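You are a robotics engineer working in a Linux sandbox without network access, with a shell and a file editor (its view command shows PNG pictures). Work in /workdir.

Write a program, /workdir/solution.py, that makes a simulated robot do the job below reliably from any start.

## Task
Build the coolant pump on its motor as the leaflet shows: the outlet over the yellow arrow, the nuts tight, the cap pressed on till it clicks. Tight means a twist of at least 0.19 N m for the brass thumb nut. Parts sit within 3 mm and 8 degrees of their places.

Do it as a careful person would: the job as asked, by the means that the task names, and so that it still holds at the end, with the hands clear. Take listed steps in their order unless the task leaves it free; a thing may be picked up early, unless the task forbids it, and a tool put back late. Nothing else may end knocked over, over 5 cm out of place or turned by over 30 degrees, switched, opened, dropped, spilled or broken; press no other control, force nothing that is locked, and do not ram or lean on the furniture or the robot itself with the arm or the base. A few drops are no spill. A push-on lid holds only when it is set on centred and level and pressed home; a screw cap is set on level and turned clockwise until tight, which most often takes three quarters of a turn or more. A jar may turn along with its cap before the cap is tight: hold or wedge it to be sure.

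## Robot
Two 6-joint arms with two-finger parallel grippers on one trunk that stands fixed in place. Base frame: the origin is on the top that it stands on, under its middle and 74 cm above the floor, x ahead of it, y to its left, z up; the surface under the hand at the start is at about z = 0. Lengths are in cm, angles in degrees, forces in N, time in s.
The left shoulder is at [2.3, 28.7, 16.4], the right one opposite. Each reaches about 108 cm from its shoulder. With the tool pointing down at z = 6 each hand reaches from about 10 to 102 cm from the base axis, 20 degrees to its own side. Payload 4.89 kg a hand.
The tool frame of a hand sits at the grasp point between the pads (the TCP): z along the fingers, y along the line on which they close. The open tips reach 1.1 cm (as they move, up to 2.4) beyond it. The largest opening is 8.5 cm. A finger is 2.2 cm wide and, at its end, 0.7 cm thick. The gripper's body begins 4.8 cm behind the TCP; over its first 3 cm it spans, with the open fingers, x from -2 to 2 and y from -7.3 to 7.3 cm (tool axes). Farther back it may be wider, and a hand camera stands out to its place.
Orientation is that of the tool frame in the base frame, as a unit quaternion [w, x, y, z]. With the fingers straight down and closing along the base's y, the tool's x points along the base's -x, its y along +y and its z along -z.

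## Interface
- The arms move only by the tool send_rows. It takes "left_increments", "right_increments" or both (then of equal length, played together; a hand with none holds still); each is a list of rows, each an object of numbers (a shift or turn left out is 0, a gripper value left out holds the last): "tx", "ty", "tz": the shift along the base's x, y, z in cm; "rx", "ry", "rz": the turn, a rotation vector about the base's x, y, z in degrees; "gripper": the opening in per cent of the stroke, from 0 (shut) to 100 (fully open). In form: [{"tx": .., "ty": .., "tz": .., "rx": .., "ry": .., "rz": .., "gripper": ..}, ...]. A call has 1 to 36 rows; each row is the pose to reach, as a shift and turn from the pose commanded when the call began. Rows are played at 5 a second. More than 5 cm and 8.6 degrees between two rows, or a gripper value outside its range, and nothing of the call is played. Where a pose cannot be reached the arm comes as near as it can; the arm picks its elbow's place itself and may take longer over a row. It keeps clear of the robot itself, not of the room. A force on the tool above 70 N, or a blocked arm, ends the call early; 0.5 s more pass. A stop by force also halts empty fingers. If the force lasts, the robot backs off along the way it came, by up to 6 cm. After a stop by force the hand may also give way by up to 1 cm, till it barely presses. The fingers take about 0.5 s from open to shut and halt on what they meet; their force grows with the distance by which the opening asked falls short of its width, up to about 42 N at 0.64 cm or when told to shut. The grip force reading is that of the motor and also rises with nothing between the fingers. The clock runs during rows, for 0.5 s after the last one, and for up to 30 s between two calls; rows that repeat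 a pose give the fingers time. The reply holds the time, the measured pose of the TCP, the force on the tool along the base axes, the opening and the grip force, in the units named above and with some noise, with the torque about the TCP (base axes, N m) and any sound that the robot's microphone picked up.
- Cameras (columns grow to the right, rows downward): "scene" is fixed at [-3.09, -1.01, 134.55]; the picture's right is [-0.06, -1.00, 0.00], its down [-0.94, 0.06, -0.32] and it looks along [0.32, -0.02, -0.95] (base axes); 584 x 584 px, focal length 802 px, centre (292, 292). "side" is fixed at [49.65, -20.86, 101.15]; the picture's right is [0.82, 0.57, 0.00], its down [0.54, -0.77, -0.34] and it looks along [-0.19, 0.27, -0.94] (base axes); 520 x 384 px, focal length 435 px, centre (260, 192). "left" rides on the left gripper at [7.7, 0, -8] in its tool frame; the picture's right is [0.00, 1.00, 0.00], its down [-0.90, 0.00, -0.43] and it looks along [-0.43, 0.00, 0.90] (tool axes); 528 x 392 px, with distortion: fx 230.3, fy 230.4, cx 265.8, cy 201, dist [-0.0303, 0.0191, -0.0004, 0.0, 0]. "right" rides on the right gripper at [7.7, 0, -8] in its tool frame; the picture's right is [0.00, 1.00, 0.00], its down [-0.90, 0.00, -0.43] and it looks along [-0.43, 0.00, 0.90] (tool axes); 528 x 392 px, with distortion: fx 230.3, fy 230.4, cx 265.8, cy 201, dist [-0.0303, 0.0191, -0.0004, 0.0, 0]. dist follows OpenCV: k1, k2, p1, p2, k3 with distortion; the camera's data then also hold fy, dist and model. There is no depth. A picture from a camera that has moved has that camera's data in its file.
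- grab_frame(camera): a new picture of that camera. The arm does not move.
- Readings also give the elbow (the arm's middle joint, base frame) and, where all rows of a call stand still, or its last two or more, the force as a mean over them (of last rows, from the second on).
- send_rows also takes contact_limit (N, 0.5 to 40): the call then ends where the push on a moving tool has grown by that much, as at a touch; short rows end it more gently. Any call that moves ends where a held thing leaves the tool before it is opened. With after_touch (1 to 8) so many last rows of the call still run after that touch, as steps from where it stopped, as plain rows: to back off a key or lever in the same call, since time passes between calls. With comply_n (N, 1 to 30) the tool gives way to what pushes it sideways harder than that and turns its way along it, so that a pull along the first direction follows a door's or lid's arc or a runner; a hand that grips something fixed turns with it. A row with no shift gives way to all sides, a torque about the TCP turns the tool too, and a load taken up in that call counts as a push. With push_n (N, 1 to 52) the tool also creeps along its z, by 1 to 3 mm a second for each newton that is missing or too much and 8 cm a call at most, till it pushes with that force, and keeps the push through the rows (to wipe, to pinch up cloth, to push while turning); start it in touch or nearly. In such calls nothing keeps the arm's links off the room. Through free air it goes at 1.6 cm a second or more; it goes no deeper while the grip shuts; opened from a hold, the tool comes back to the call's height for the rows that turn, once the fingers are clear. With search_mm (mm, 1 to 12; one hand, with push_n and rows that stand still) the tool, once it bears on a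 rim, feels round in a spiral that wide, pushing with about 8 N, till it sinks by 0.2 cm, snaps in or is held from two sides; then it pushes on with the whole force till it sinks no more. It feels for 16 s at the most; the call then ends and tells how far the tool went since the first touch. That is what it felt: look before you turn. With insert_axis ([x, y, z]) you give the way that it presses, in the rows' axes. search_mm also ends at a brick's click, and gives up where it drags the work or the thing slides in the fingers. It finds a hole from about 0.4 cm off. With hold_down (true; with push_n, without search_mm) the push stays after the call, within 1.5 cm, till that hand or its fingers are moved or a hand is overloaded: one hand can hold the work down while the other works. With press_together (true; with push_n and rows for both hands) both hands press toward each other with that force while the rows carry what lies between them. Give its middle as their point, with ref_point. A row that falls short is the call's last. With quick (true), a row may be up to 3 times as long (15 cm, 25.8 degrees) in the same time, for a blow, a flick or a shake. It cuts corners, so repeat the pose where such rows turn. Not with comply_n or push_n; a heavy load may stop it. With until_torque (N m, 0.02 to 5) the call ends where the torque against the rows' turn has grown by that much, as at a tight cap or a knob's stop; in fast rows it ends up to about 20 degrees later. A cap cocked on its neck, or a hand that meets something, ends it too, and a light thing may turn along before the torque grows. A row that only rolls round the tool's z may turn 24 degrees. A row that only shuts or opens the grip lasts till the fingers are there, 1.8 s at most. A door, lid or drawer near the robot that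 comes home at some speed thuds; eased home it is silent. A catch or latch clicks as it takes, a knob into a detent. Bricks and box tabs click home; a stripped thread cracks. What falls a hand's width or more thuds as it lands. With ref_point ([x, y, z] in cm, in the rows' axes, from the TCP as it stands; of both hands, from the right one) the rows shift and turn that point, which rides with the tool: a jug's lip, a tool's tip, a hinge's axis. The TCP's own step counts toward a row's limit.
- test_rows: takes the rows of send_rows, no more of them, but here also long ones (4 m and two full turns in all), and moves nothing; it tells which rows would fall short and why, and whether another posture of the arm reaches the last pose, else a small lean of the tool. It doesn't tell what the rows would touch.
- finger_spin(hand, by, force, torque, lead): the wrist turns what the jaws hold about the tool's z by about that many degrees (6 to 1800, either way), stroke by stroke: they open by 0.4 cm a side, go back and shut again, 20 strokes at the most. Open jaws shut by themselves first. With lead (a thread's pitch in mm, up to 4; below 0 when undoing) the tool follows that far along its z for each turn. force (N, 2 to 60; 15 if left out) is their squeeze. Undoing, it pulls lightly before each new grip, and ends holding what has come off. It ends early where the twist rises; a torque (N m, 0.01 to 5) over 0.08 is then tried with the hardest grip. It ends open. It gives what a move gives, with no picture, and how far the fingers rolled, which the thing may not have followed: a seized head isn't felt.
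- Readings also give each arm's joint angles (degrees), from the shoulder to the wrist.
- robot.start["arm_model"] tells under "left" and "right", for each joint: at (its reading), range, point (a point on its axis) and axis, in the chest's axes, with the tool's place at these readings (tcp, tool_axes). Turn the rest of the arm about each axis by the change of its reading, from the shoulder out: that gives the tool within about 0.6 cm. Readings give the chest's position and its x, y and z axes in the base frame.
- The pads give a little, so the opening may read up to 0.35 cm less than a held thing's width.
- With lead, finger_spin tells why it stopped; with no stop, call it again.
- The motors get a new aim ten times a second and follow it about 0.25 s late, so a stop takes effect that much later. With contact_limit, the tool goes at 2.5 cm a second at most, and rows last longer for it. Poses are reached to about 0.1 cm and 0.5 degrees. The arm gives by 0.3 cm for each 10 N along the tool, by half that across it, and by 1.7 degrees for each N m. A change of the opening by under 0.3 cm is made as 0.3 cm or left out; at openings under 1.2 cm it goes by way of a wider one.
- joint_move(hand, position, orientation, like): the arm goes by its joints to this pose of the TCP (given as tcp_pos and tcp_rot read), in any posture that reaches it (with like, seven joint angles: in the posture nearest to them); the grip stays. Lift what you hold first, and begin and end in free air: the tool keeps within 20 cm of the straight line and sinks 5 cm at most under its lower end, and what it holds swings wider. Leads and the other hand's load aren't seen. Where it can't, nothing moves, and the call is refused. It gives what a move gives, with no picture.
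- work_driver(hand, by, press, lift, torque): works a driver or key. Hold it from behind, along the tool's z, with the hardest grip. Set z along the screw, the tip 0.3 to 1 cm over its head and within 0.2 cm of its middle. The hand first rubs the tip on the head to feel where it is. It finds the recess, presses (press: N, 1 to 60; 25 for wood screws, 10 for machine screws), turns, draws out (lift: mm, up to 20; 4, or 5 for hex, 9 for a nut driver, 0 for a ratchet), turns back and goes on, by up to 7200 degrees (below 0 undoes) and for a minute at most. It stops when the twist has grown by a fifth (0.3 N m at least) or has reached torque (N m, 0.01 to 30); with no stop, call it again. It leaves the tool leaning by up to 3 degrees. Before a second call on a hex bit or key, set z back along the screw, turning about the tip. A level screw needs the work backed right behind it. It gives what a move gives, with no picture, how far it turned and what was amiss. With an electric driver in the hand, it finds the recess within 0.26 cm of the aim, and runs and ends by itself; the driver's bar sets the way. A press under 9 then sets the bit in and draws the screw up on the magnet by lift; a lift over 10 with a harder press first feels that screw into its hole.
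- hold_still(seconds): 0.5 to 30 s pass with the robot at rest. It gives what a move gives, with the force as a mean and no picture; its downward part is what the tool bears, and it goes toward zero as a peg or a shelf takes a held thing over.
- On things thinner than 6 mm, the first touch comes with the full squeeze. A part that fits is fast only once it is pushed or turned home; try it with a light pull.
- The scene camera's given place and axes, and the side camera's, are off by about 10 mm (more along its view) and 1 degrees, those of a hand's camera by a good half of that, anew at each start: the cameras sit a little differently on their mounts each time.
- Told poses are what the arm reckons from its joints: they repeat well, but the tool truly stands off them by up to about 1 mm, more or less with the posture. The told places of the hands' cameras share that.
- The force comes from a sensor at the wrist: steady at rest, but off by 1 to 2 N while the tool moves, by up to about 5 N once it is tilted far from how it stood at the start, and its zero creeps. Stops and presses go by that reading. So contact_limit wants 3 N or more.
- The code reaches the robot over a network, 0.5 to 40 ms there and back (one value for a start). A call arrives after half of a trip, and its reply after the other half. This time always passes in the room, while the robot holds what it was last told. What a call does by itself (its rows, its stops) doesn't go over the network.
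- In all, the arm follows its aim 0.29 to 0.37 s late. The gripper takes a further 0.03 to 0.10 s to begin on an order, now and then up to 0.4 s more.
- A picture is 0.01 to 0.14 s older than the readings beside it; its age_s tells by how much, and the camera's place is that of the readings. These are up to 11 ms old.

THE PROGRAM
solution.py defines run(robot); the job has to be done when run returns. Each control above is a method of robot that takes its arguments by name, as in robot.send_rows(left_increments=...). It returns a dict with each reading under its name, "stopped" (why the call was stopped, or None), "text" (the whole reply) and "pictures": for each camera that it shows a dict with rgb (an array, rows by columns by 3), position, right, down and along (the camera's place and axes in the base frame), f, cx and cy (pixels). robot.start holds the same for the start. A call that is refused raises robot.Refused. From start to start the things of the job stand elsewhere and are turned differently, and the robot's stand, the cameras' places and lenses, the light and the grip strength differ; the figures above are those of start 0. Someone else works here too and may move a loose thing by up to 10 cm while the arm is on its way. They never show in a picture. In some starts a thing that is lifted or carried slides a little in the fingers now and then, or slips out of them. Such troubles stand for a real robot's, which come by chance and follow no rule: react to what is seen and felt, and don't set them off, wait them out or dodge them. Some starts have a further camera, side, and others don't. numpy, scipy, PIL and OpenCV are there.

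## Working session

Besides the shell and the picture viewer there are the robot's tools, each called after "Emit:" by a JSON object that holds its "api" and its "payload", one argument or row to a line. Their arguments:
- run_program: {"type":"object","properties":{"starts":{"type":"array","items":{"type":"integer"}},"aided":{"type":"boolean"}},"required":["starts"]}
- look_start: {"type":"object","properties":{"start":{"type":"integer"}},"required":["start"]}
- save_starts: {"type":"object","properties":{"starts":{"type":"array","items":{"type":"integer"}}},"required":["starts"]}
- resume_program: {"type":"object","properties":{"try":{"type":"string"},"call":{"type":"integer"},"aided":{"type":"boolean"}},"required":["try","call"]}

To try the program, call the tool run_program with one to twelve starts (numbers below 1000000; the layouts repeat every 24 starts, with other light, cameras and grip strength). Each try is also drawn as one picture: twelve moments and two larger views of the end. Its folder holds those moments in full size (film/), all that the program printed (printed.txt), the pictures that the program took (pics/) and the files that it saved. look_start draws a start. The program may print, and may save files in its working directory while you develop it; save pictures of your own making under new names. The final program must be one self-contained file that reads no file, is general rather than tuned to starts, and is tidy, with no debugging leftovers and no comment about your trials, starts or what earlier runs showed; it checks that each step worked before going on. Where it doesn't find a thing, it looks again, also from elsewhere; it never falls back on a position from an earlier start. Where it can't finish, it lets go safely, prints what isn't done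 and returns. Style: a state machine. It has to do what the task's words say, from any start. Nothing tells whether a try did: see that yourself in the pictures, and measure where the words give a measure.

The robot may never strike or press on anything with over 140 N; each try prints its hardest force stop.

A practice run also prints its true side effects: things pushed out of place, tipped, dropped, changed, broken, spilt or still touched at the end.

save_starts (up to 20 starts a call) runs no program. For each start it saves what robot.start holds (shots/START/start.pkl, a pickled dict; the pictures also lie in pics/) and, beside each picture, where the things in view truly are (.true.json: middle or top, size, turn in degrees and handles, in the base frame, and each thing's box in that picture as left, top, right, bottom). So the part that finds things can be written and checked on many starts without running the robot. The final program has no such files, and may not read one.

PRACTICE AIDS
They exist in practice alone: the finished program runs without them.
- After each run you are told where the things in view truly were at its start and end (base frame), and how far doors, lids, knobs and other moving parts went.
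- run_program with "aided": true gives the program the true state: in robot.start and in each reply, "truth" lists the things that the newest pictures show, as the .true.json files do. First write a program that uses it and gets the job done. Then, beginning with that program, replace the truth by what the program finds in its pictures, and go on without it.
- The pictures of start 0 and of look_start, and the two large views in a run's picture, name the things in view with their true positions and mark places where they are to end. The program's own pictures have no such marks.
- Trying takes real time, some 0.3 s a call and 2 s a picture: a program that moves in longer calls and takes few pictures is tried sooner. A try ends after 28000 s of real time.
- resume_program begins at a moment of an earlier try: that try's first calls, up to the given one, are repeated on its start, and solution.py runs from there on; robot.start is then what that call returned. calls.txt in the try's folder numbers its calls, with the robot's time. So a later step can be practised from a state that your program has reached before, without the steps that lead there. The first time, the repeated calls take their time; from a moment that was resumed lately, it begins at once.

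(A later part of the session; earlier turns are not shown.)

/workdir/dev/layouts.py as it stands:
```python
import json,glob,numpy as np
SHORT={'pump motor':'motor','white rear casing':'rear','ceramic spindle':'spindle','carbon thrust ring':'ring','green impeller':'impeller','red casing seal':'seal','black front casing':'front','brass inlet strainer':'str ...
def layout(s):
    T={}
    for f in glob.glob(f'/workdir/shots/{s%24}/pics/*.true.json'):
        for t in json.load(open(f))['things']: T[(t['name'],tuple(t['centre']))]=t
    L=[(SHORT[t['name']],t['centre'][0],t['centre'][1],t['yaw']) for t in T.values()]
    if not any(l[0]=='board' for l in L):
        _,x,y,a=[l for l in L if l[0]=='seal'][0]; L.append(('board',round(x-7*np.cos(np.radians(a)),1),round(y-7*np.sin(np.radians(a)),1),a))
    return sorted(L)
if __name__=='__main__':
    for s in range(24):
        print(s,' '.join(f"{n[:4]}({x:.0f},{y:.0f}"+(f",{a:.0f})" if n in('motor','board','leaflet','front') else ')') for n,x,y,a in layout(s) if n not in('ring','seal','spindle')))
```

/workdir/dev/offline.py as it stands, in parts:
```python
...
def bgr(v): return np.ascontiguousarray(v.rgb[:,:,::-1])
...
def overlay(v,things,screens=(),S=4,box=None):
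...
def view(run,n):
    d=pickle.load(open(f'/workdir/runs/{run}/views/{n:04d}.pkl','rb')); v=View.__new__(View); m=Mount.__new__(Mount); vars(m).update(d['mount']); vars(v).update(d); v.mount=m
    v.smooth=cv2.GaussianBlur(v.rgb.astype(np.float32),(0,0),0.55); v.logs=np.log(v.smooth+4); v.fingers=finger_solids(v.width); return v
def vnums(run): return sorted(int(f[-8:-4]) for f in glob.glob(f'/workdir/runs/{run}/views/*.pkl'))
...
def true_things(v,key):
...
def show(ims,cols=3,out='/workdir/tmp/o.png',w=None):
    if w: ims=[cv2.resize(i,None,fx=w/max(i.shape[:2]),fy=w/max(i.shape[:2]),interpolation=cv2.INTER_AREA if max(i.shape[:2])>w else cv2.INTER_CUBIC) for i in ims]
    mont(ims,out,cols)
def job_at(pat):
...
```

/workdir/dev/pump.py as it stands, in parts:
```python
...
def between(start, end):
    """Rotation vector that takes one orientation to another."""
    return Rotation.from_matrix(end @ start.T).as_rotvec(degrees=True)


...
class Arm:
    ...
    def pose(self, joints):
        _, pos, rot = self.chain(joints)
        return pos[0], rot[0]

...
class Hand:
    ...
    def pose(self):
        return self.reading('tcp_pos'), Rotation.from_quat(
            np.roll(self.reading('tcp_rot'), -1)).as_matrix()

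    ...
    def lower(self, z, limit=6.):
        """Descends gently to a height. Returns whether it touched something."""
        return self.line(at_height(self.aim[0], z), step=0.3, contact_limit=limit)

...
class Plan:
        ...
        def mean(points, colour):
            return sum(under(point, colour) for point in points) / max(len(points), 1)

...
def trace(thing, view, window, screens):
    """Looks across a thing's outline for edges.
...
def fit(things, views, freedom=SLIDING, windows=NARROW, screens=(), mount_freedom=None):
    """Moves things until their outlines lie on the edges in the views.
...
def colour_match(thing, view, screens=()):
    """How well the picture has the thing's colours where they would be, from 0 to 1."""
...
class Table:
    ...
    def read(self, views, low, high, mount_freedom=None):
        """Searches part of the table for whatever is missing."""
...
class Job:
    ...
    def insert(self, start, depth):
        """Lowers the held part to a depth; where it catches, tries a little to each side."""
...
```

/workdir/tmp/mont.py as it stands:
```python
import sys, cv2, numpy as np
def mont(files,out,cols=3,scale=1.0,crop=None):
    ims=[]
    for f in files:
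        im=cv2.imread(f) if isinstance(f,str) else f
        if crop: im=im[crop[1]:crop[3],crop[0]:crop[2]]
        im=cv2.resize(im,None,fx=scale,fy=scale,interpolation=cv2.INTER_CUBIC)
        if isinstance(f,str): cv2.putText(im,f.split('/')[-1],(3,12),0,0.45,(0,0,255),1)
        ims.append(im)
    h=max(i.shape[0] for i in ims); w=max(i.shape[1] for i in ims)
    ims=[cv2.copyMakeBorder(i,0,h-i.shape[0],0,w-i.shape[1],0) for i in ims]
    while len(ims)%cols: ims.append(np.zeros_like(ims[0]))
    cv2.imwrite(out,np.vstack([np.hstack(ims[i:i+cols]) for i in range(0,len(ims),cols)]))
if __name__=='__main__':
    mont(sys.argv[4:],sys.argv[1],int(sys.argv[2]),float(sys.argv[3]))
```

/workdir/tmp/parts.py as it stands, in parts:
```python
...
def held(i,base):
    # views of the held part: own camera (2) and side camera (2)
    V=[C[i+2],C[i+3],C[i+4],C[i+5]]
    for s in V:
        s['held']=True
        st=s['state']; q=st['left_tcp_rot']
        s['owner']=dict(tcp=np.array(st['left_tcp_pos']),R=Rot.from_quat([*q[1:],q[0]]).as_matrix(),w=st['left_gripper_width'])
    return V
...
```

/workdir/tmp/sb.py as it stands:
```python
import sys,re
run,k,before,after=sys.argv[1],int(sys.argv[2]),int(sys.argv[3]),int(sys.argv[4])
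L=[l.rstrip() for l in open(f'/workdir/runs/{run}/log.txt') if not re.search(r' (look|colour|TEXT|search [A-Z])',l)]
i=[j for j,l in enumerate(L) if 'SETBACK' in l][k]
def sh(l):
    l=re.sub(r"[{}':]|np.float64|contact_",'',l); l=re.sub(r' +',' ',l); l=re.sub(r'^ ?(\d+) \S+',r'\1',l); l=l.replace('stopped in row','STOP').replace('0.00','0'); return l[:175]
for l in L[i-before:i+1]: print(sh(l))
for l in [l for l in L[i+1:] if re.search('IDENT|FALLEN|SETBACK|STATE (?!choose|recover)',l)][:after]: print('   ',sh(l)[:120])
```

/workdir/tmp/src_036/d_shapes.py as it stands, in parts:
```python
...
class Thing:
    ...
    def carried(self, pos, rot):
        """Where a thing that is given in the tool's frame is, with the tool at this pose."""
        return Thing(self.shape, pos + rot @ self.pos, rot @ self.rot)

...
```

```bash
cd /workdir; python3 tmp/sb.py 036_start95 0 22 30; for r in 036_start92 036_start81 036_start93; do echo $r; grep -n "STATE\|fit PUMP" runs/$r/log.txt | awk '/STATE/{s=$0; sub(/.*STATE /,"",s); sub(/ real.*/,"",s)} /fit PUMP/{match($0,/true.*yaw -?[0-9]+/); t=substr($0,RSTART,RLENGTH); sub(/z\[.*\]/,"",t); if(t!=last){print $2,s,t; last=t}}' | tail -22; done
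```

```text
90 > r 5 tz 8.74 [12.02 -15.14 23.23] F [0.10 0 -0.40] Tz -0.01 w 6.68 g 0
90 STATE check rear casing right real 219
91 fit PUMP 1v q 0.40 [11.85 -14.67 0] moved [-0.02 0.05 0] yaw 109.63 tilt 0 true 11.85 -14.66 z[0.0, 17.8] yaw 110 tilt 0
91 fit PUMP 1v q 0.42 [11.85 -14.67 0] moved [0.10 -0.13 0] yaw 109.65 tilt 0 true 11.85 -14.66 z[0.0, 17.8] yaw 110 tilt 0
91 fit REAR 1v q 0.35 [11.85 -14.68 9.56] moved [0.01 -0.01 0.01] yaw 109.65 tilt 0.34 true 11.90 -14.70 z[9.5, 13.6] yaw -7 tilt 0
91 note seat [-0.01 -0 0.01]
91 STATE choose rear casing right real 221
91 STATE pick spindle right real 221
93 > r 12 tx -4.82, ty 23.1, tz -11.27, rx -11.48, ry -5.14, rz 11.74 [7.27 8.04 11.91] F [0.60 0 -0.30] Tz 0.02 w 2.20 g 0.10
94 fit BOARD 1v q 0.37 [10.14 5.32 0] moved [0.02 0.06 0] yaw -43.69 tilt 0 true 10.20 5.20 z[0.0, 2.2] yaw -44 tilt 0
94 fit SPINDLE 1v q 0.93 [7.27 8.02 0.60] moved [0.03 -0.06 0] yaw -43.69 tilt 0 true 7.30 8.00 z[0.6, 6.2] yaw -44 tilt 0
95 > r 1 tx 0.05, ty 0.01 [7.28 8.03 11.93] F [0.40 0.20 -0.10] Tz 0.02 w 2.20 g 0
96 > r 10 tz -4.5 limit 8 [7.28 8.06 7.39] F [0.10 0 0.90] Tz 0.02 w 2.20 g 0.10
97 fit SPINDLE 1v q 0.64 [7.29 8.01 0.60] moved [0.02 -0.01 0] yaw -43.68 tilt 0 true 7.30 8.00 z[0.6, 6.2] yaw -44 tilt 0
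98 > r 1 [7.28 8.06 7.42] F [0.40 0.30 1.70] Tz 0.02 w 0.77 g 22.60
99 > r 4 tz 5.0 [7.28 7.97 12.42] F [0 0.10 -0.30] Tz -0.01 w 0.77 g 22.90
99 STATE place spindle right real 236
100 fit SPINDLE 1v q 0.69 [7.25 7.96 5.60] moved [-0.05 0.04 -0] yaw 121.40 tilt 0.80 true 7.30 7.90 z[5.6, 11.2] yaw -44 tilt 0
102 > r 13 tx 4.65, ty -22.65, tz 14.39, rx -0.74, ry 0.22, rz -71.7 [11.93 -14.63 26.84] F [0 0.30 -0.10] Tz 0.01 w 0.77 g 23.00
103 fit PUMP 1v q 0.37 [11.83 -14.67 0] moved [-0.01 -0 0] yaw 109.45 tilt 0 true 11.85 -14.66 z[0.0, 17.8] yaw 110 tilt 0
103 fit PUMP 1v q 0.36 [11.83 -14.67 0] moved [0.10 -0.04 0] yaw 109.45 tilt 0 true 11.85 -14.66 z[0.0, 17.8] yaw 110 tilt 0
103 fit SPINDLE 1v q 0.19 [11.82 -14.69 20.02] moved [-0.02 -0.02 -0] yaw 49.41 tilt 0.37 true 11.90 -14.70 z[20.0, 25.6] yaw -116 tilt 1
103 SETBACK the spindle is not in the fingers | true 11.90 -14.70 z[20.0, 25.6] yaw -116 tilt 1
    103 STATE search spindle right real 243
    118 STATE place spindle right real 270
    123 SETBACK the spindle is not in the fingers | true 11.80 -14.60 z[19.9, 25.6] yaw -116 tilt 1
    123 STATE search spindle right real 278
    138 STATE place spindle right real 312
    139 SETBACK the spindle is not in the fingers | true 11.90 -14.60 z[21.1, 26.7] yaw -136 tilt 0
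    139 STATE set_down spindle right real 313
    146 STATE examine spindle right real 335
    160 IDENT spindle 4 v none [18.97 24.01 2.77] | true 18.90 24.00 z[0.0, 5.6] yaw -44 tilt 1 | 00.26 900.04 900.04 900.02
    160 SETBACK the spindle is not made out | true 18.90 24.00 z[0.0, 5.6] yaw -44 tilt 1
    160 STATE search spindle right real 364
    176 FALLEN spindle 0.14 1,8/92.63*(.42-.33) 0.13 19,-2/91.62*(.35-.23)
    176 STATE examine spindle right real 391
    192 IDENT spindle 4 v [1.05 12.29 0.41] low 0 tilt 90 | true 18.90 24.00 z[0.0, 5.6] yaw -44 tilt 1 | 00.08 900.30 900.0
    192 STATE set_out spindle right real 422
    202 SETBACK the spindle is not gripped as planned | true 18.90 24.00 z[0.0, 5.6] yaw -44 tilt 1
    204 STATE search spindle right real 453
    220 FALLEN spindle 0.05 17,-3/94.65*(.26-.29) 0.05 8,-13/92.61*(.13-.07)
    220 STATE survey spindle right real 480
    241 FALLEN spindle 0.12 30,10/88.62*(.35-.27) 0.08 68,30/5.47*(.17-.00)
    241 STATE examine spindle right real 511
    255 IDENT spindle 4 v none [30.16 10.01 0.34] | true 18.90 24.00 z[0.0, 5.6] yaw -44 tilt 1 | 00.08 900.21 900.11 900.08
    255 SETBACK the spindle is not made out | true 18.90 24.00 z[0.0, 5.6] yaw -44 tilt 1
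    255 STATE search spindle right real 550
    267 FALLEN spindle 0.23 14,-3/89.62*(.80-.71) 0.07 16,-13/90.59*(.23-.19)
    267 STATE examine spindle right real 576
    280 IDENT spindle 4 v [17.68 -3.44 0.41] low 0 tilt 90 | true 18.90 24.00 z[0.0, 5.6] yaw -44 tilt 1 | 00.11 900.35 900.
    280 STATE set_out spindle right real 603
    289 SETBACK the spindle is not gripped as planned | true 18.90 24.00 z[0.0, 5.6] yaw -44 tilt 1
    291 STATE search spindle right real 626
036_start92
44 survey  left true 29.25 14.73  yaw -105
337 check thumb nut 2 left true 29.25 14.84  yaw -106
365 check thumb nut 3 left true 29.25 14.74  yaw -106
427 run_down strainer left true 29.15 14.74  yaw -106
457 run_down strainer left true 29.15 14.76  yaw -107
489 tighten strainer left true 29.15 14.77  yaw -108
505 tighten strainer right true 28.78 15.42  yaw -125
513 tighten strainer right true 28.59 15.47  yaw -128
526 tighten strainer left true 28.59 15.57  yaw -128
549 tighten strainer left true 28.60 15.58  yaw -129
558 tighten strainer left true 28.59 15.57  yaw -128
583 tighten strainer right true 28.38 15.72  yaw -125
604 tighten strainer left true 28.38 15.74  yaw -126
620 tighten strainer left true 28.48 15.74  yaw -126
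659 place strainer left true 28.39 15.75  yaw -127
036_start81
44 survey  left true 33.34 20.34  yaw -149
433 check thumb nut 3 left true 33.34 20.44  yaw -149
442 run_down strainer left true 33.34 20.34  yaw -149
469 run_down strainer left true 33.36 20.46  yaw 209
472 run_down strainer left true 33.36 20.56  yaw 209
491 run_down strainer left true 33.67 21.16  yaw 199
499 run_down strainer left true 33.68 21.17  yaw 198
502 run_down strainer left true 33.58 21.17  yaw 198
515 run_down strainer left true 33.57 21.16  yaw 199
548 tighten strainer left true 33.58 21.27  yaw 198
036_start93
44 survey  left true 19.56 -32.63  yaw -101
255 check thumb nut 1 left true 19.56 -32.73  yaw -101
322 run_down strainer left true 19.56 -32.74  yaw -100
336 run_down strainer left true 19.56 -32.73  yaw -101
354 run_down strainer left true 19.56 -32.63  yaw -101
392 run_down strainer left true 19.56 -32.73  yaw -101
446 tighten strainer left true 19.45 -32.50  yaw -103
466 search strainer right true 19.45 -32.49  yaw -104
478 tighten strainer right true 19.35 -32.49  yaw -104
495 tighten strainer left true 19.25 -32.56  yaw -106
523 tighten strainer right true 19.25 -32.54  yaw -107
530 tighten strainer right true 19.35 -32.54  yaw -107
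556 tighten strainer right true 19.35 -32.53  yaw -108
612 tighten strainer left true 19.25 -32.58  yaw -111
```

```bash
cd /workdir; cat > tmp/v1.py <<'E'
import sys; sys.path.insert(0,'/workdir/dev')
from offline import *
run='036_start95'
print([n for n in vnums(run) if 95<n<165])
ims=[cv2.resize(bgr(view(run,n))[120:392,130:400],None,fx=1.6,fy=1.6,interpolation=cv2.INTER_CUBIC) for n in (100,103,139)]+[cv2.resize(bgr(view(run,n))[120:392,130:400],None,fx=1.6,fy=1.6,interpolation=cv2.INTER_CUBIC) for n in [n for n in vnums(run) if 146<n<=160][:3]]
show(ims,3)
E
python3 tmp/v1.py; sh() { awk -v a=$2 -v b=$3 '$1>=a && $1<=b' runs/$1/log.txt | grep -v " look\|colour\|search" | sed -e "s/np.float64//g; s/[{}':]//g; s/stopped in row/STOP/; s/  */ /g; s/contact_//" | cut -c1-165; }; sh 036_start92 484 506; echo; sh 036_start81 484 492
```

```text
[97, 100, 103, 106, 110, 114, 118, 119, 123, 126, 130, 134, 138, 139, 149, 153, 157, 160, 164]
 484 694.3 > r 8 tx 1.92, ty 1.56, tz -1.68 limit 5 [23.20 12.30 18.63] F [1.90 0.20 5.40] Tz 0.09 w 3.64 g 0.00 
 485 695.4 > r 1 [23.00 12.23 18.82] F [-3.00 -2.70 8.70] Tz 0.17 w 2.08 g 33.30 
 486 697.1 > l 5 rz -95.9 [-7.38 25.57 69.83] F [0.50 -0.40 -0.80] Tz 0.02 w 3.32 g 0.00 
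 488 701.4 > l 18 tx 39.3, ty -14.27, tz -46.71 [31.97 11.27 23.15] F [0.20 -0.40 -0.60] Tz 0.03 w 3.28 g 0.10 
 489 701.4 fit PUMP 1v q 0.21 [28.94 14.57 0.00] moved [0.17 0.08 0.00] yaw -104.63 tilt 0.00 true 29.15 14.77 z[0.0, 17.8] yaw -108 tilt 0
 489 701.4 fit PUMP 1v q 0.54 [29.19 14.81 0.00] moved [-0.06 -0.00 0.00] yaw -107.64 tilt 0.00 true 29.15 14.77 z[0.0, 17.8] yaw -108 tilt 0
 490 703.5 > l 2 tx 0.31, ty 0.23, tz -2.0 [32.23 11.56 21.13] F [0.30 0.10 -0.40] Tz 0.04 w 3.28 g 0.10 
 491 704.4 > l 1 tx -0.01, ty -0.07, tz 0.02 [32.22 11.43 21.14] F [0.40 0.30 -0.30] Tz 0.01 w 3.28 g 0.20 
 492 705.3 > l 1 ty 0.06, tz 0.01 [32.22 11.43 21.14] F [0.50 0.10 -0.10] Tz 0.00 w 3.28 g 0.20 
 493 707.4 > l 7 tz -2.03 limit 6.0 [32.25 11.50 19.16] F [0.40 -0.90 0.00] Tz 0.03 w 3.28 g 0.10 
 494 708.5 > l 1 [32.26 11.47 19.19] F [1.30 -1.80 0.60] Tz 0.06 w 2.44 g 32.80 
 495 710.5 > l 8 rz -38.0 until_torque (0.32) [32.01 11.56 19.17] F [-3.10 0.60 0.30] Tz 0.06 w 2.44 g 33.10 STOP 3 (right hand) the held thing left the tool;
 495 710.5 TEXT time_s 710.5 | left_tcp_pos [32.01, 11.56, 19.17] | left_tcp_rot [-0.002, 0.987, 0.162, -0.004] | left_ft_force [-3.1, 0.6, 0.3] | left_ft_torque [0.
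 495 710.5 SETBACK STOP 3 (right hand) the held thing left the tool; the commanded pose is now the measured one | true 39.30 10.10 z[0.0, 2.1] yaw -160 tilt 0
 495 710.5 STATE recover strainer left real 1820
 496 711.5 > l 1 gripper 39.29 [32.10 11.51 19.18] F [0.70 -0.60 -0.90] Tz 0.04 w 3.32 g 0.10 
 497 712.8 > l 3 tz 4.03 [32.06 11.51 23.26] F [0.50 -0.10 -0.60] Tz 0.02 w 3.32 g 0.10 
 499 717.1 > l 18 tx -39.4, ty 13.97, tz 46.66, rx -0.15, ry -0.49, rz 0.06 [-7.32 25.50 69.88] F [0.40 -0.40 -1.30] Tz 0.02 w 3.32 g 0.00 
 500 718.4 > r 1 gripper 42.35 [23.19 12.28 18.66] F [1.70 0.20 4.80] Tz 0.08 w 3.60 g 0.00 
 501 719.7 > r 3 tx -3.14, ty -2.63, tz 2.87 [20.08 9.61 21.56] F [2.10 0.00 5.20] Tz 0.12 w 3.60 g 0.10 
 501 719.7 STATE choose strainer right real 1838
 501 719.7 STATE tighten strainer right real 1838
 501 719.7 note hold thumb nut 1 1.80 thumb nut 3
 503 733.5 > r 22 tx 1.23, ty 2.5, tz 1.74, rx -105.46, ry -59.48, rz 103.02 [21.27 12.13 23.25] F [1.00 -0.10 5.10] Tz 0.04 w 3.60 g 0.10 
 504 734.4 > r 1 tx -0.88, ty 0.08, tz -0.55, rx -5.13, ry -1.57, rz 5.89 [20.41 12.17 22.77] F [1.20 0.20 4.70] Tz 0.00 w 3.60 g 0.10 
 505 734.4 fit PUMP 1v q 0.11 [29.14 14.81 0.00] moved [-0.05 -0.01 0.00] yaw -107.25 tilt 0.00 true 28.78 15.42 z[0.0, 17.8] yaw -125 tilt 0
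 505 734.4 fit PUMP 1v q 0.55 [28.89 15.41 0.00] moved [-0.03 -0.18 0.00] yaw -124.52 tilt 0.00 true 28.78 15.42 z[0.0, 17.8] yaw -125 tilt 0
 506 736.5 > r 2 tx 0.79, ty 2.76, tz -1.49 [21.18 14.95 21.24] F [0.50 -0.70 5.10] Tz 0.06 w 3.60 g 0.10 

 484 635.8 > l 1 tx -0.01, ty 0.05, tz 0.01 [37.57 22.51 19.14] F [-0.80 0.80 0.10] Tz -0.01 w 3.37 g 0.10 
 485 641.4 > l 15 tz -0.09, rz -315.0 until_torque 0.09 [37.80 22.59 19.24] F [6.30 1.10 3.90] Tz 0.03 w 2.48 g 25.70 
 486 643.4 > l 1 gripper 38.82 [37.85 22.62 19.19] F [-0.30 1.10 0.90] Tz 0.00 w 3.29 g 0.10 
 487 644.5 > l 2 tz 4.0 [37.50 22.59 23.11] F [-1.00 0.80 -0.20] Tz 0.00 w 3.29 g 0.10 
 489 649.6 > l 21 tx -3.96, ty 0.14, tz 0.21, rx -0.14, ry -0.14, rz 157.5 [33.58 22.70 23.29] F [0.00 0.80 0.60] Tz 0.00 w 3.29 g 0.00 
 490 654.4 > l 20 tx -3.8, ty 0.23, tz -0.13, rx -0.18, ry -0.07, rz 157.5 [29.80 22.91 23.16] F [-0.50 0.60 0.00] Tz 0.00 w 3.29 g 0.10 
 491 654.4 fit PUMP 1v q 0.16 [33.55 20.46 0.00] moved [-0.01 -0.03 0.00] yaw -152.27 tilt 0.00 true 33.67 21.16 z[0.0, 17.8] yaw 199 tilt 0
 491 654.4 fit PUMP 1v q 0.65 [33.66 21.10 0.00] moved [0.07 -0.02 0.00] yaw -160.87 tilt 0.00 true 33.67 21.16 z[0.0, 17.8] yaw 199 tilt 0
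 492 656.5 > l 2 tx 0.49, ty 1.13, tz -2.0 [30.28 24.06 21.16] F [-0.90 0.70 0.70] Tz 0.02 w 3.29 g 0.20 
```

View /workdir/tmp/o.png

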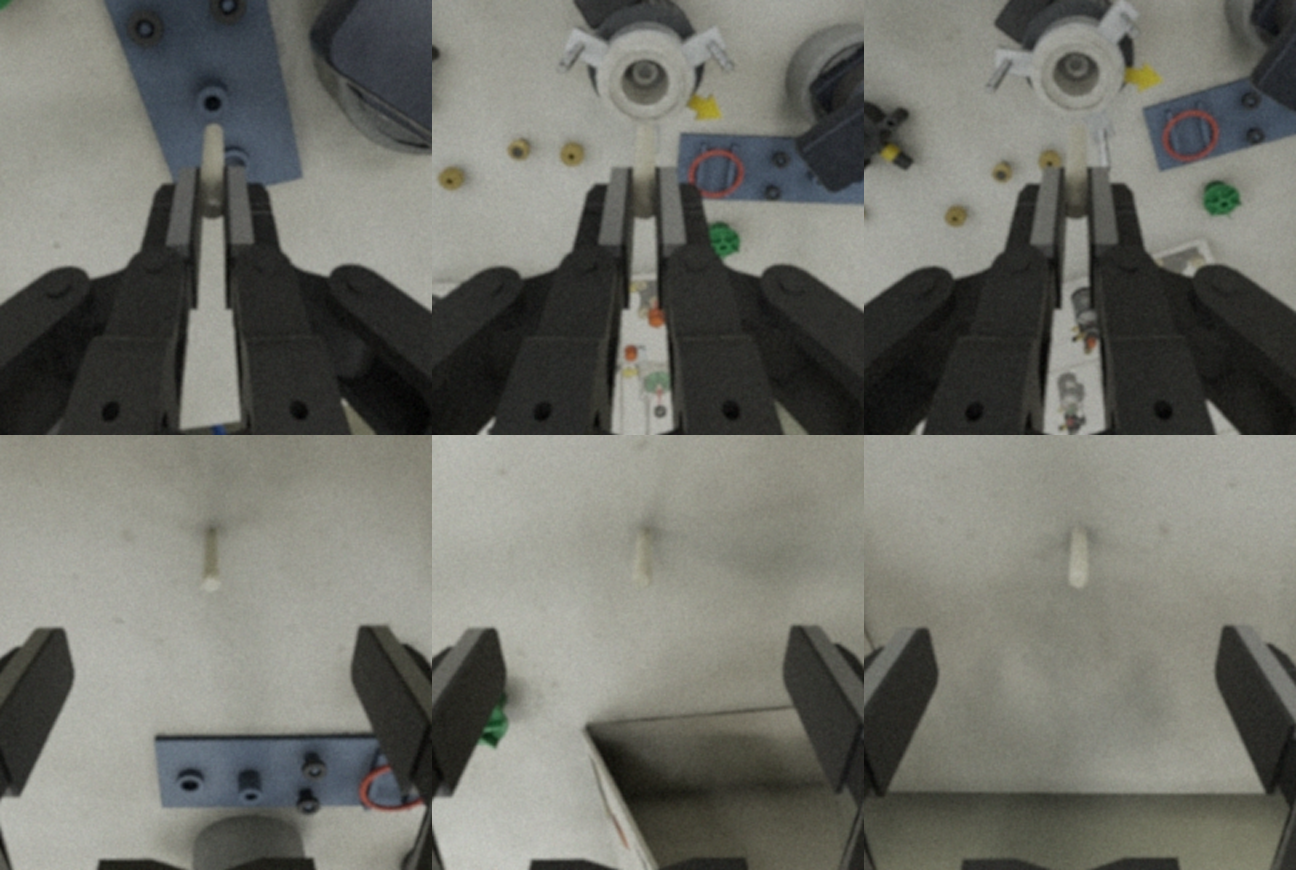

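```bash
cd /workdir; grep -n "def share" -B2 -A22 src/c_pictures.py; grep -n "^SPINDLE\|^REAR" -A2 src/d_shapes.py; cat > tmp/v1.py <<'E'
import sys; sys.path.insert(0,'/workdir/dev')
from offline import *
run='036_start95'
job=job_at(run+'/ck/0099_place')
for n in (100,103,119,123,139,149,153,157,160):
    v=view(run,n); t=job.held.carried(v.tcp,v.rot) if n<145 else true_things(v,'SPINDLE')[0]
    q=fit([t],[v],np.array([0.2, 0.2, 0.02, 1, 1, 2]))
    p,sl,off,st=trace(t,v,1.25,[])
    print(n,q,len(p),'on',(abs(off)<.6).mean().round(2),'st',st.mean().round(2),(st>0).mean().round(2),'col',colour_match(t,v))
E
python3 tmp/v1.py; grep -h "not in the fingers" runs/0[23]*/log.txt runs/0[23]*/printed.txt | cut -c1-150 | sort | uniq -c | sort -rn | head -20;  grep -l "not in the fingers" runs/0[23]*/log.txt
```

```text
112-        return logs @ np.float32([[1, 0, 0], [-1, 1, 1], [0, -1, 0]])
113-
114:    def share(self, colour):
115-        """Per pixel, from 0 to 1: how well it fits one of the COLOURS."""
116-        low, high = np.float32(COLOURS[colour]).T
117-        depth = np.minimum(self.tones - low, high - self.tones) / np.float32([0.07, 0.09, 0.2])
118-        return np.clip(depth + 0.5, 0, 1).prod(-1)
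119-
120-    @cached_property
121-    def robot_mask(self):
122-        """The pixels that show the fingers, the arms or the post."""
123-        mask = np.zeros(self.rgb.shape[:2], np.uint8)
124-        outlines = [self.tcp + solid.points @ self.rot.T for solid in self.fingers]
125-        shell = Solid.BEVELS / norm(Solid.BEVELS, axis=1, keepdims=True)
126-        outlines += [centre + 1.1 * radius * shell for centre, radius in zip(*self.arms)]
127-        for points in outlines + [solid.points for solid in POST]:
128-            self.paint(mask, points)
129-        return cv2.dilate(mask, np.ones((5, 5), np.uint8)) > 0
130-
131-    def paint(self, mask, points):
132-        """Marks the pixels that the convex hull of some points covers."""
133-        depth = (points - self.eye) @ self.axes[:, 2] - 2
134-        front, back = depth > 0, depth <= 0
135-        if front.any():
136-            share = (depth[front, None] / (depth[front, None] - depth[back]))[..., None]
108:REAR = Shape([tube(1.46, 2.9, 3, 3.52, 'light'), tube(2.21, 2.4, 3.52, 4.1),
109-              tube(1.46, 1.71, 0, 3), tube(0.5, 0.78, 0.3, 0.92), tube(0, 1.71, 0, 0.3)],
110-             rests=(68, 180))
111:SPINDLE = Shape([tube(0, 0.4, 0, 5.6, 'light')], rests=(90,))
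112-RING = Shape([tube(0.46, 0.92, 0, 0.5, 'dark')], lone=True, rests=(90,))
113-IMPELLER = Shape([tube(0.44, 2.1, 2.05, 2.19, 'green'), tube(0.44, 0.8, 2.19, 3),
100 [np.float64(0.6869940922178072)] 29 on 0.72 st 0.9 0.97 col 0.06380212306976318
103 [np.float64(0.22383928298950195)] 29 on 0.66 st 0.26 0.83 col 0.07431531548500062
119 [np.float64(0.3495913964730722)] 27 on 0.67 st 0.42 0.52 col 0.0034619651734828947
123 [np.float64(0.17806743692468713)] 27 on 0.56 st 0.24 0.67 col 0.0530087947845459
139 [np.float64(0.20438604001645688)] 27 on 0.56 st 0.24 0.56 col 0.0318774402141571
149 [np.float64(0.263743907847303)] 47 on 0.43 st 0.48 0.68 col 1.0
153 [np.float64(0.12490251216482609)] 47 on 0.6 st 0.17 0.68 col 0.7197884917259216
157 [np.float64(0.6670499761053856)] 47 on 0.77 st 0.79 0.96 col 0.9486322999000549
160 [np.float64(0.21978372208615568)] 47 on 0.72 st 0.25 0.74 col 0.9610089063644409
      4 pump.Lost: the spindle is not in the fingers
      3 Setback: the spindle is not in the fingers.
      2     raise Lost(f'the {self.part.name} is not in the fingers')
      1 Setback: the lower thrust ring is not in the fingers.
      1  139  152.5 SETBACK the spindle is not in the fingers | true 11.90 -14.60 z[21.1, 26.7] yaw -136 tilt 0
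      1  124  148.3 SETBACK the lower thrust ring is not in the fingers | true 39.60 15.50 z[6.4, 6.9] yaw -92 tilt 0
      1  123  140.1 SETBACK the spindle is not in the fingers | true 11.80 -14.60 z[19.9, 25.6] yaw -116 tilt 1
      1  120  126.9 SETBACK Lost the spindle is not in the fingers
      1  103  125.9 SETBACK the spindle is not in the fingers | true 11.90 -14.70 z[20.0, 25.6] yaw -116 tilt 1
      1   98  114.6 SETBACK Lost the spindle is not in the fingers
runs/025_start0/log.txt
runs/025_start18/log.txt
runs/032_start46/log.txt
runs/036_start95/log.txt
```

```bash
cd /workdir; cat > tmp/sh.sh <<'E'
#!/bin/sh
awk -v a=$2 -v b=$3 '$1>=a && $1<=b' /workdir/runs/$1/log.txt | grep -v " look\|TEXT\|  search" | sed -e "s/np.float64//g; s/[{}':]//g; s/stopped in row/STOP/; s/  */ /g; s/contact_//; s/\.00\b//g" | cut -c1-${4:-165}
E
chmod +x tmp/sh.sh; tmp/sh.sh 036_start92 474 484;  grep "SETBACK\|note hold\|note tight" runs/036_start92/log.txt | cut -c1-120; echo; cat > tmp/t12.py <<'E'
import glob,re,numpy as np
pat=re.compile(r'^\s*(\d+)\s+\S+\s+fit PUMP 1v q (\S+) \[(\S+) (\S+) (\S+)\] moved \[(\S+) (\S+) (\S+)\] yaw (\S+) tilt (\S+) true (\S+) (\S+) z\[(\S+), (\S+)\] yaw (\S+)')
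rows=[]
for f in sorted(glob.glob('/workdir/runs/03*/log.txt')):
    L=open(f).read().splitlines()
    for i,l in enumerate(L):
        if 'note hold' in l:
            fits=[]; w=None
            for k in L[i+1:i+40]:
                m=pat.match(k)
                if m: fits.append(list(map(float,m.groups())))
                if 'SETBACK' in k: break
                if "contact_limit': 5" in k: p0=np.array(re.findall(r'\[(\S+) (\S+) (\S+)\] F',k)[0],float); k2=L[L.index(k)+1]; 
                if "contact_limit': 5" in k:
                    if ' w ' in k2: w=float(k2.split(' w ')[1].split()[0]); p1=np.array(re.findall(r'\[(\S+) (\S+) (\S+)\] F',k2)[0],float)
                    break
            if fits and w is not None:
                v=max(fits,key=lambda v:v[1]); e=np.hypot(v[2]-v[10],v[3]-v[11]); dy=(v[8]-v[14]+180)%360-180
                rows.append((e,f"{f.split('/')[-2]} {l.split()[0]} {'inlet' if 'None' in l else 'nut'} q {v[1]} e {e:.2f} dyaw {dy:.1f} w {w} push {np.linalg.norm(p1-p0):.2f}",w,'None' in l))
rows.sort(reverse=True); print(len(rows),'inlet',sum(r[3] for r in rows))
for r in rows[:10]: print(r[1])
print([r[2] for r in sorted(rows,key=lambda r:r[2])[:20]])
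for r in rows:
    if r[3] or r[2]<2.3: print('*',r[1])
E
python3 tmp/t12.py
```

```text
 474 677.4 > l 1 gripper 38.82 [24.78 13.72 19.13] F [0.60 -0.20 -0.10] Tz 0.02 w 3.28 g 0.20 
 475 678.5 > l 2 tz 4.0 [24.80 13.73 23.15] F [-0.10 -0.10 -1.20] Tz 0.03 w 3.32 g 0 
 475 678.5 STATE choose strainer left real 1693
 475 678.5 STATE tighten strainer left real 1693
 475 678.5 note hold thumb nut 1 1.80 thumb nut 3
 477 683.1 > l 16 tx -32.17, ty 11.81, tz 46.73, rx 0.1, ry -0.05 [-7.36 25.60 69.83] F [0.80 -0.30 -0.20] Tz 0.04 w 3.28 g 0.20 
 478 683.1 test right hand would fall short row 8, 9, 10, 11, 12, 13, 14, 15, 16 (row 8 the arm would meet the robots body; short by 0.6 cm and 1.0 degrees; another 
 480 689.2 > r 25 tx 27.84, ty 35.6, tz -48.39, rx 65.05, ry 14.42, rz -113.54 [20.44 10.05 21.49] F [2.40 0.20 5.60] Tz 0.13 w 3.64 g 0.10 
 481 689.2 fit PUMP 1v q 0.35 [29.10 14.66 0] moved [-0.12 -0.11 0] yaw -106.77 tilt 0 true 29.15 14.76 z[0.0, 17.8] yaw -107 tilt 0
 481 689.2 colour PUMP 0.89
 481 689.2 fit PUMP 1v q 0.36 [28.77 14.49 0] moved [-0.03 -0.02 0] yaw -105.78 tilt 0 true 29.15 14.76 z[0.0, 17.8] yaw -107 tilt 0
 481 689.2 colour PUMP 0.89
 482 691.1 > r 1 tx 0.85, ty 0.63, tz -1.15 [21.34 10.70 20.36] F [2.20 -0.20 5.30] Tz 0.17 w 3.64 g 0.10 
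 483 692.0 > r 1 tx -0.04, ty 0.02, tz -0.04 [21.27 10.72 20.26] F [1.70 -0.40 5.40] Tz 0.14 w 3.64 g 0 
 484 694.3 > r 8 tx 1.92, ty 1.56, tz -1.68 limit 5 [23.20 12.30 18.63] F [1.90 0.20 5.40] Tz 0.09 w 3.64 g 0 
 233  280.2 SETBACK stopped in row 4 (left hand): the held thing left the tool; the commanded pose is now the measured o
 475  678.5   note hold thumb nut 1 1.80 thumb nut 3
 495  710.5 SETBACK stopped in row 3 (right hand): the held thing left the tool; the commanded pose is now the measured 
 501  719.7   note hold thumb nut 1 1.80 thumb nut 3
 523  759.3   note tight thumb nut 1 1 0
 542  786.8   note tight thumb nut 2 3 0
 546  793.8   note hold thumb nut 3 1.80 thumb nut 2
 574  845.0 SETBACK stopped in row 8 (right hand): the held thing left the tool; the commanded pose is now the measured 
 579  852.4 SETBACK the right arm fell short | true 39.30 10.10 z[0.0, 2.1] yaw -160 tilt 0
 580  853.5   note hold thumb nut 3 1.80 thumb nut 1
 601  894.0   note tight thumb nut 3 1 0
 613  907.7   note tight thumb nut 2 1 0
 617  914.7   note hold thumb nut 1 1.80 thumb nut 3
 638  958.7   note tight thumb nut 1 1 0
 684 1016.6 SETBACK stopped in row 5 (left hand): the held thing left the tool; the commanded pose is now the measured o

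99 inlet 0
036_start93 550 nut q 0.37 e 0.50 dyaw 1.6 w 2.48 push 0.03
036_start92 475 nut q 0.36 e 0.47 dyaw 1.2 w 2.08 push 0.28
036_start93 434 nut q 0.36 e 0.41 dyaw -6.1 w 2.48 push 0.15
036_start73 511 nut q 0.44 e 0.41 dyaw 0.9 w 2.48 push 0.02
034_start52 582 nut q 0.39 e 0.37 dyaw -1.5 w 2.5 push 0.02
035_start63 578 nut q 0.38 e 0.37 dyaw 1.4 w 2.37 push 0.03
036_start92 546 nut q 0.35 e 0.33 dyaw -0.5 w 2.16 push 0.34
034_start49 493 nut q 0.44 e 0.33 dyaw -0.2 w 2.5 push 0.05
034_start49 405 nut q 0.43 e 0.30 dyaw 0.4 w 2.37 push 0.05
034_start52 682 nut q 0.45 e 0.30 dyaw -1.4 w 2.43 push 0.05
[2.08, 2.16, 2.35, 2.35, 2.35, 2.37, 2.37, 2.39, 2.39, 2.39, 2.4, 2.4, 2.4, 2.4, 2.4, 2.4, 2.4, 2.41, 2.41, 2.41]
* 036_start92 475 nut q 0.36 e 0.47 dyaw 1.2 w 2.08 push 0.28
* 036_start92 546 nut q 0.35 e 0.33 dyaw -0.5 w 2.16 push 0.34
```

```bash
cd /workdir; cat > tmp/t12.py <<'E'
import glob,re,numpy as np
np.set_printoptions(precision=2,suppress=True,linewidth=170)
pat=re.compile(r'^\s*(\d+)\s+\S+\s+fit PUMP 1v q (\S+) \[(\S+) (\S+) (\S+)\] moved \[(\S+) (\S+) (\S+)\] yaw (\S+) tilt (\S+) true (\S+) (\S+) z\[(\S+), (\S+)\] yaw (\S+)')
def err(v): return np.hypot(v[2]-v[10],v[3]-v[11]),abs((v[8]-v[14]+180)%360-180)
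H=[];two=[]
for f in sorted(glob.glob('/workdir/runs/03*/log.txt')):
    L=open(f).read().splitlines(); hold=False; by={}
    for l in L:
        if 'note hold' in l: hold=True
        m=pat.match(l)
        if m:
            v=list(map(float,m.groups())); 
            if v[0] not in by: by[v[0]]=(hold,[]); hold=False
            by[v[0]][1].append(v)
    for n,(h,vs) in by.items():
        if h: v=vs[0]; H.append((np.hypot(v[2]-v[5]-v[10],v[3]-v[6]-v[11]),*err(v),*err(max(vs,key=lambda v:v[1])),v[1]))
        if len(vs)==2: two.append((vs[1][1]/max(vs[0][1],.01),*err(vs[0]),*err(vs[1]),h))
H=np.array(H); print('prior, first e/yaw, best e/yaw, q'); print(np.percentile(H,[10,50,75,90,97,100],axis=0))
T=np.array(two)
for a,b in ((1.0001,1.05),(1.05,1.1),(1.1,1.2),(1.2,1.3),(1.3,1.5),(1.5,2),(2,99)):
    s=T[(T[:,0]>=a)&(T[:,0]<b)]; d=(s[:,1]+s[:,2]*.07)-(s[:,3]+s[:,4]*.07)
    print(a,len(s),'second better',(d>.1).sum(),'worse',(d<-.1).sum(), np.sort(d[abs(d)>.1]))
E
python3 tmp/t12.py; tmp/sh.sh 036_start92 572 580 200;  tmp/sh.sh 036_start81 470 485 140 | grep -v colour; grep "SETBACK\|note hold\|note tight" runs/036_start93/log.txt | cut -c1-120
```

```text
prior, first e/yaw, best e/yaw, q
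[[ 0.04  0.05  0.03  0.05  0.03  0.35]
 [ 0.1   0.12  0.23  0.11  0.22  0.45]
 [ 0.15  0.18  0.47  0.18  0.47  0.5 ]
 [ 0.18  0.26  0.77  0.29  0.77  0.59]
 [ 0.25  0.36  1.42  0.4   1.42  0.64]
 [ 0.73  0.71 17.75  0.5   6.14  0.68]]
1.0001 64 second better 0 worse 1 [-0.42]
1.05 6 second better 0 worse 1 [-0.62]
1.1 3 second better 0 worse 1 [-0.21]
1.2 0 second better 0 worse 0 []
1.3 0 second better 0 worse 0 []
1.5 0 second better 0 worse 0 []
2 5 second better 4 worse 0 [0.28 0.44 1.25 1.81]
 572 839.9 > l 6 rz 38.0 [24.24 16.12 19.12] F [0 0.10 -0.20] Tz 0.02 w 3.28 g 0.10 
 573 841.0 > l 1 [24.17 16.12 19.13] F [-3 0.20 0.50] Tz 0.13 w 2.36 g 32.50 
 574 845.0 > l 8 rz -38.0 until_torque (0.32) [24.27 16.13 19.13] F [2.50 -2.30 -0.10] Tz 0.01 w 2.48 g 32.60 STOP 8 (right hand) the held thing left the tool;
 574 845.0 SETBACK STOP 8 (right hand) the held thing left the tool; the commanded pose is now the measured one | true 39.30 10.10 z[0.0, 2.1] yaw -160 tilt 0
 574 845.0 STATE recover strainer left real 2518
 575 846.1 > l 1 gripper 39.76 [24.22 16.17 19.12] F [0.10 -0.60 0] Tz 0.02 w 3.35 g 0.10 
 576 847.4 > l 3 tz 4.07 [24.19 16.18 23.15] F [0.20 -0.10 -1.10] Tz 0 w 3.35 g 0 
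 578 851.3 > l 16 tx -31.66, ty 9.4, tz 46.66, rx -0.12, ry -0.11, rz 0.04 [-7.39 25.58 69.87] F [1 -0.40 -1] Tz 0.02 w 3.35 g 0.10 
 579 852.4 > r 1 gripper 42.35 [33.94 19.07 19.30] F [-1.60 -0.10 -3.40] Tz -0.03 w 3.60 g 0 
 579 852.4 SETBACK the right arm fell short | true 39.30 10.10 z[0.0, 2.1] yaw -160 tilt 0
 579 852.4 STATE recover strainer right real 2555
 580 853.5 > r 2 tz 3.9 [33.98 19.06 23.13] F [-1.30 -0.60 -4.20] Tz -0.10 w 3.60 g 0.10 
 580 853.5 STATE search strainer right real 2557
 580 853.5 STATE choose strainer right real 2557
 580 853.5 STATE tighten strainer right real 2557
 580 853.5 note hold thumb nut 3 1.80 thumb nut 1
 470 600.4 > l 15 tz -0.09, rz -315.0 until_torque 0.09 [37.24 22.66 19.10] F [-0.70 2.20 1] Tz 0.03 w 2.48 g 26.10 
 471 604.3 > l 15 tz 0.09, rz 315.0 [37.25 22.65 19.16] F [-0.70 1.30 0] Tz 0 w 3.37 g 0.10 
 472 604.3 fit PUMP 1v q 0.49 [33.48 20.48 0] moved [0.02 0.04 0] yaw -151.30 tilt 0 true 33.36 20.56 z[0.0, 17.8] yaw 209 tilt 0
 473 609.1 > l 15 tz -0.09, rz -315.0 until_torque 0.09 [37.27 22.65 19.06] F [-0.10 0.80 -0.50] Tz 0.02 w 2.48 g 25.80 
 474 613.0 > l 15 tz 0.09, rz 315.0 [37.28 22.64 19.11] F [-0.50 0.20 0] Tz 0.01 w 3.37 g 0 
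 475 613.0 fit PUMP 1v q 0.51 [33.54 20.45 0] moved [0.05 -0.03 0] yaw -151.84 tilt 0 true 33.36 20.56 z[0.0, 17.8] yaw 209 tilt 0
 476 617.2 > l 15 tz -0.09, rz -315.0 until_torque 0.09 [37.28 22.66 19.06] F [-0.30 1.40 1.10] Tz 0.02 w 2.37 g 26 
 477 621.1 > l 15 tz 0.09, rz 315.0 [37.27 22.68 19.17] F [-0.50 0.90 1.30] Tz -0.01 w 3.33 g 0.10 
 478 621.1 fit PUMP 1v q 0.46 [33.54 20.49 0] moved [0 0.03 0] yaw -151.99 tilt 0 true 33.36 20.56 z[0.0, 17.8] yaw 209 tilt 0
 478 621.1 fit PUMP 1v q 0.46 [33.55 20.49 0] moved [-0.16 0.16 0] yaw -152.07 tilt 0 true 33.36 20.56 z[0.0, 17.8] yaw 209 tilt 0
 479 628.1 > l 15 tz -0.09, rz -315.0 until_torque 0.09 [37.30 22.66 19.08] F [-1.80 1.30 0.60] Tz 0.02 w 2.44 g 26 
 480 632.0 > l 15 tz 0.09, rz 315.0 [37.27 22.67 19.16] F [-0.20 0.60 0.50] Tz 0 w 3.37 g 0 
 481 632.0 fit PUMP 1v q 0.44 [33.54 20.48 0] moved [0 -0 0] yaw -152.35 tilt 0 true 33.36 20.56 z[0.0, 17.8] yaw 209 tilt 0
 481 632.0 fit PUMP 1v q 0.45 [33.56 20.49 0] moved [-0.15 0.12 0] yaw -152.57 tilt 0 true 33.36 20.56 z[0.0, 17.8] yaw 209 tilt 0
 482 634.0 > l 1 tx 0.32, ty -0.07 [37.57 22.63 19.15] F [-0.70 1.20 -0.20] Tz 0 w 3.37 g 0.10 
 483 634.9 > l 1 tx -0.01, ty -0.07 [37.57 22.51 19.14] F [-0.90 0.70 -0.10] Tz 0 w 3.37 g 0 
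 484 635.8 > l 1 tx -0.01, ty 0.05, tz 0.01 [37.57 22.51 19.14] F [-0.80 0.80 0.10] Tz -0.01 w 3.37 g 0.10 
 485 641.4 > l 15 tz -0.09, rz -315.0 until_torque 0.09 [37.80 22.59 19.24] F [6.30 1.10 3.90] Tz 0.03 w 2.48 g 25.70 
 434  667.9   note hold thumb nut 1 1.50 thumb nut 2
 446  699.1 SETBACK the pump is not where it was | true 26.90 28.10 z[0.0, 2.1] yaw -52 tilt 0
 466  722.4   note hold thumb nut 1 1.33 thumb nut 2
 486  759.3   note tight thumb nut 1 1 0
 490  767.7   note hold thumb nut 2 1.02 thumb nut 1
 516  817.5   note tight thumb nut 2 2 0
 520  823.9   note hold thumb nut 3 0.85 thumb nut 2
 546  867.2   note tight thumb nut 3 3 0
 550  873.6   note hold thumb nut 1 1.25 thumb nut 3
 562  906.2 SETBACK the pump is not where it was | true 26.90 28.10 z[0.0, 2.1] yaw -52 tilt 0
 582  933.9   note hold thumb nut 1 1.10 thumb nut 2
 603  971.0   note tight thumb nut 1 1 0
 607  979.8   note hold thumb nut 2 0.62 thumb nut 1
 629 1021.6   note tight thumb nut 2 1 0
```

```bash
cd /workdir; awk '$1>=550 && $1<=558' runs/036_start92/log.txt | grep "> r" | cut -c1-200; grep "^ 574.*TEXT" runs/036_start92/log.txt | cut -c1-1200; tmp/sh.sh 036_start93 444 446;  tmp/sh.sh 036_start93 560 562; cat > tmp/v1.py <<'E'
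import sys; sys.path.insert(0,'/workdir/dev')
from offline import *
for ck in ('0574_recover','0579_recover'):
    job=job_at('036_start92/ck/'+ck); h=job.cell.hands[1]; print(h.aim[0],h.pose[0],between(h.aim[1],h.pose[1]))
run='036_start93'
ims=[]
for n,ck in ((446,'0446_recover'),(562,'0562_recover')):
    job=job_at(run+'/ck/'+ck); v=view(run,n); t=true_things(v,'MOTOR')[0]; t.shape=job.table.pump.shape
    ims.append(overlay(v,[t],S=2,box=(100,0,428,300)))
show(ims,2)
E
python3 tmp/v1.py
```

```text
 550  802.7    > r 1 {'tx': -1.23, 'ty': 0.03, 'tz': -1.15}  [35.86 19.06 20.35] F [-1.60 -0.80 -3.50] Tz -0.10 w 3.60 g 0.00 
 551  803.6    > r 1 {'tx': 0.03, 'ty': -0.05, 'tz': -0.03}  [35.95 19.00 20.35] F [-1.20 -0.40 -3.90] Tz -0.05 w 3.60 g 0.00 
 552  804.5    > r 1 {'tx': -0.06, 'ty': 0.01, 'tz': -0.03}  [35.86 19.10 20.37] F [-1.50 -0.20 -3.40] Tz -0.02 w 3.60 g 0.10 
 553  806.8    > r 8 {'tx': -2.43, 'ty': 0.04, 'tz': -1.66} {'contact_limit': 5} [33.46 19.07 18.72] F [-1.60 -0.80 -3.50] Tz -0.09 w 3.60 g 0.10 
 554  807.8    > r 1 {}  [33.72 19.10 18.94] F [4.30 1.10 1.30] Tz -0.02 w 2.16 g 32.80 
 574  845.0 TEXT time_s: 845.0 | left_tcp_pos: [24.27, 16.13, 19.13] | left_tcp_rot: [-0.001, 0.037, 0.999, 0.001] | left_ft_force: [2.5, -2.3, -0.1] | left_ft_torque: [0.18, 0.02, 0.01] | left_gripper_width: 2.48 | left_grasp_force: 32.6 | left_joint angles: [29.7, -26.3, 0.0, 132.8, 106.4, 90.0, 25.5] | left_elbow: [-10.7, 50.71, 54.5] | right_tcp_pos: [33.97, 19.07, 19.29] | right_tcp_rot: [-0.004, 0.886, -0.001, -0.464] | right_ft_force: [0.2, -0.8, -2.6] | right_ft_torque: [-0.12, 0.23, -0.07] | right_gripper_width: 0.0 | right_grasp_force: 26.3 | right_joint angles: [41.9, 46.1, 0.0, 51.9, 51.2, 56.4, -153.0] | right_elbow: [28.38, -21.0, 45.89] | left joints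 allow a turn about the tool's z of: [200.0, -150.0] | chest position: [0.01, 0.01, 16.4] | chest axes: [[1.0, 0.0, 0.0], [0.0, 1.0, 0.0], [0.0, 0.0, 1.0]] | stopped in row 8 (right hand): the held thing left the tool; the commanded pose is now the measured one
 445 699.1 > l 27 tx 31.02, ty -61.14, tz -46.97, rx -16.2, ry 25.53, rz 24.62 [23.59 -35.63 22.95] F [-0.10 -0.90 2.30] Tz -0.04 w 3.28 g 0 
 446 699.1 fit PUMP 1v q 0.13 [19.71 -32.88 0] moved [-0.15 0.12 0] yaw -108.52 tilt 0 true 19.45 -32.50 z[0.0, 17.9] yaw -103 tilt 0
 446 699.1 fit PUMP 1v q 0.05 [24.82 -30.36 0] moved [-0.02 0.07 0] yaw -76.21 tilt 0 true 19.45 -32.50 z[0.0, 17.9] yaw -103 tilt 0
 446 699.1 SETBACK the pump is not where it was | true 26.90 28.10 z[0.0, 2.1] yaw -52 tilt 0
 446 699.1 STATE recover strainer left real 1745
 561 906.2 > l 26 tx 30.95, ty -60.92, tz -46.97, rx -19.76, ry 22.61, rz 7.52 [23.70 -35.36 23.03] F [0.30 -0.50 2] Tz -0.03 w 3.32 g 0 
 562 906.2 fit PUMP 1v q 0.13 [19.67 -32.80 0] moved [-0.08 0.02 0] yaw -108.01 tilt 0 true 19.35 -32.53 z[0.0, 17.8] yaw -108 tilt 0
 562 906.2 fit PUMP 1v q 0.09 [24.58 -30.14 0] moved [0.01 -0.04 0] yaw -146.48 tilt 0 true 19.35 -32.53 z[0.0, 17.8] yaw -108 tilt 0
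 562 906.2 SETBACK the pump is not where it was | true 26.90 28.10 z[0.0, 2.1] yaw -52 tilt 0
 562 906.2 STATE recover strainer left real 2517
[33.43 19.01 18.6 ] [33.97 19.07 19.29] [ 0.35  0.28 -0.31]
[33.94 19.07 19.3 ] [33.94 19.07 19.3 ] [0. 0. 0.]
```

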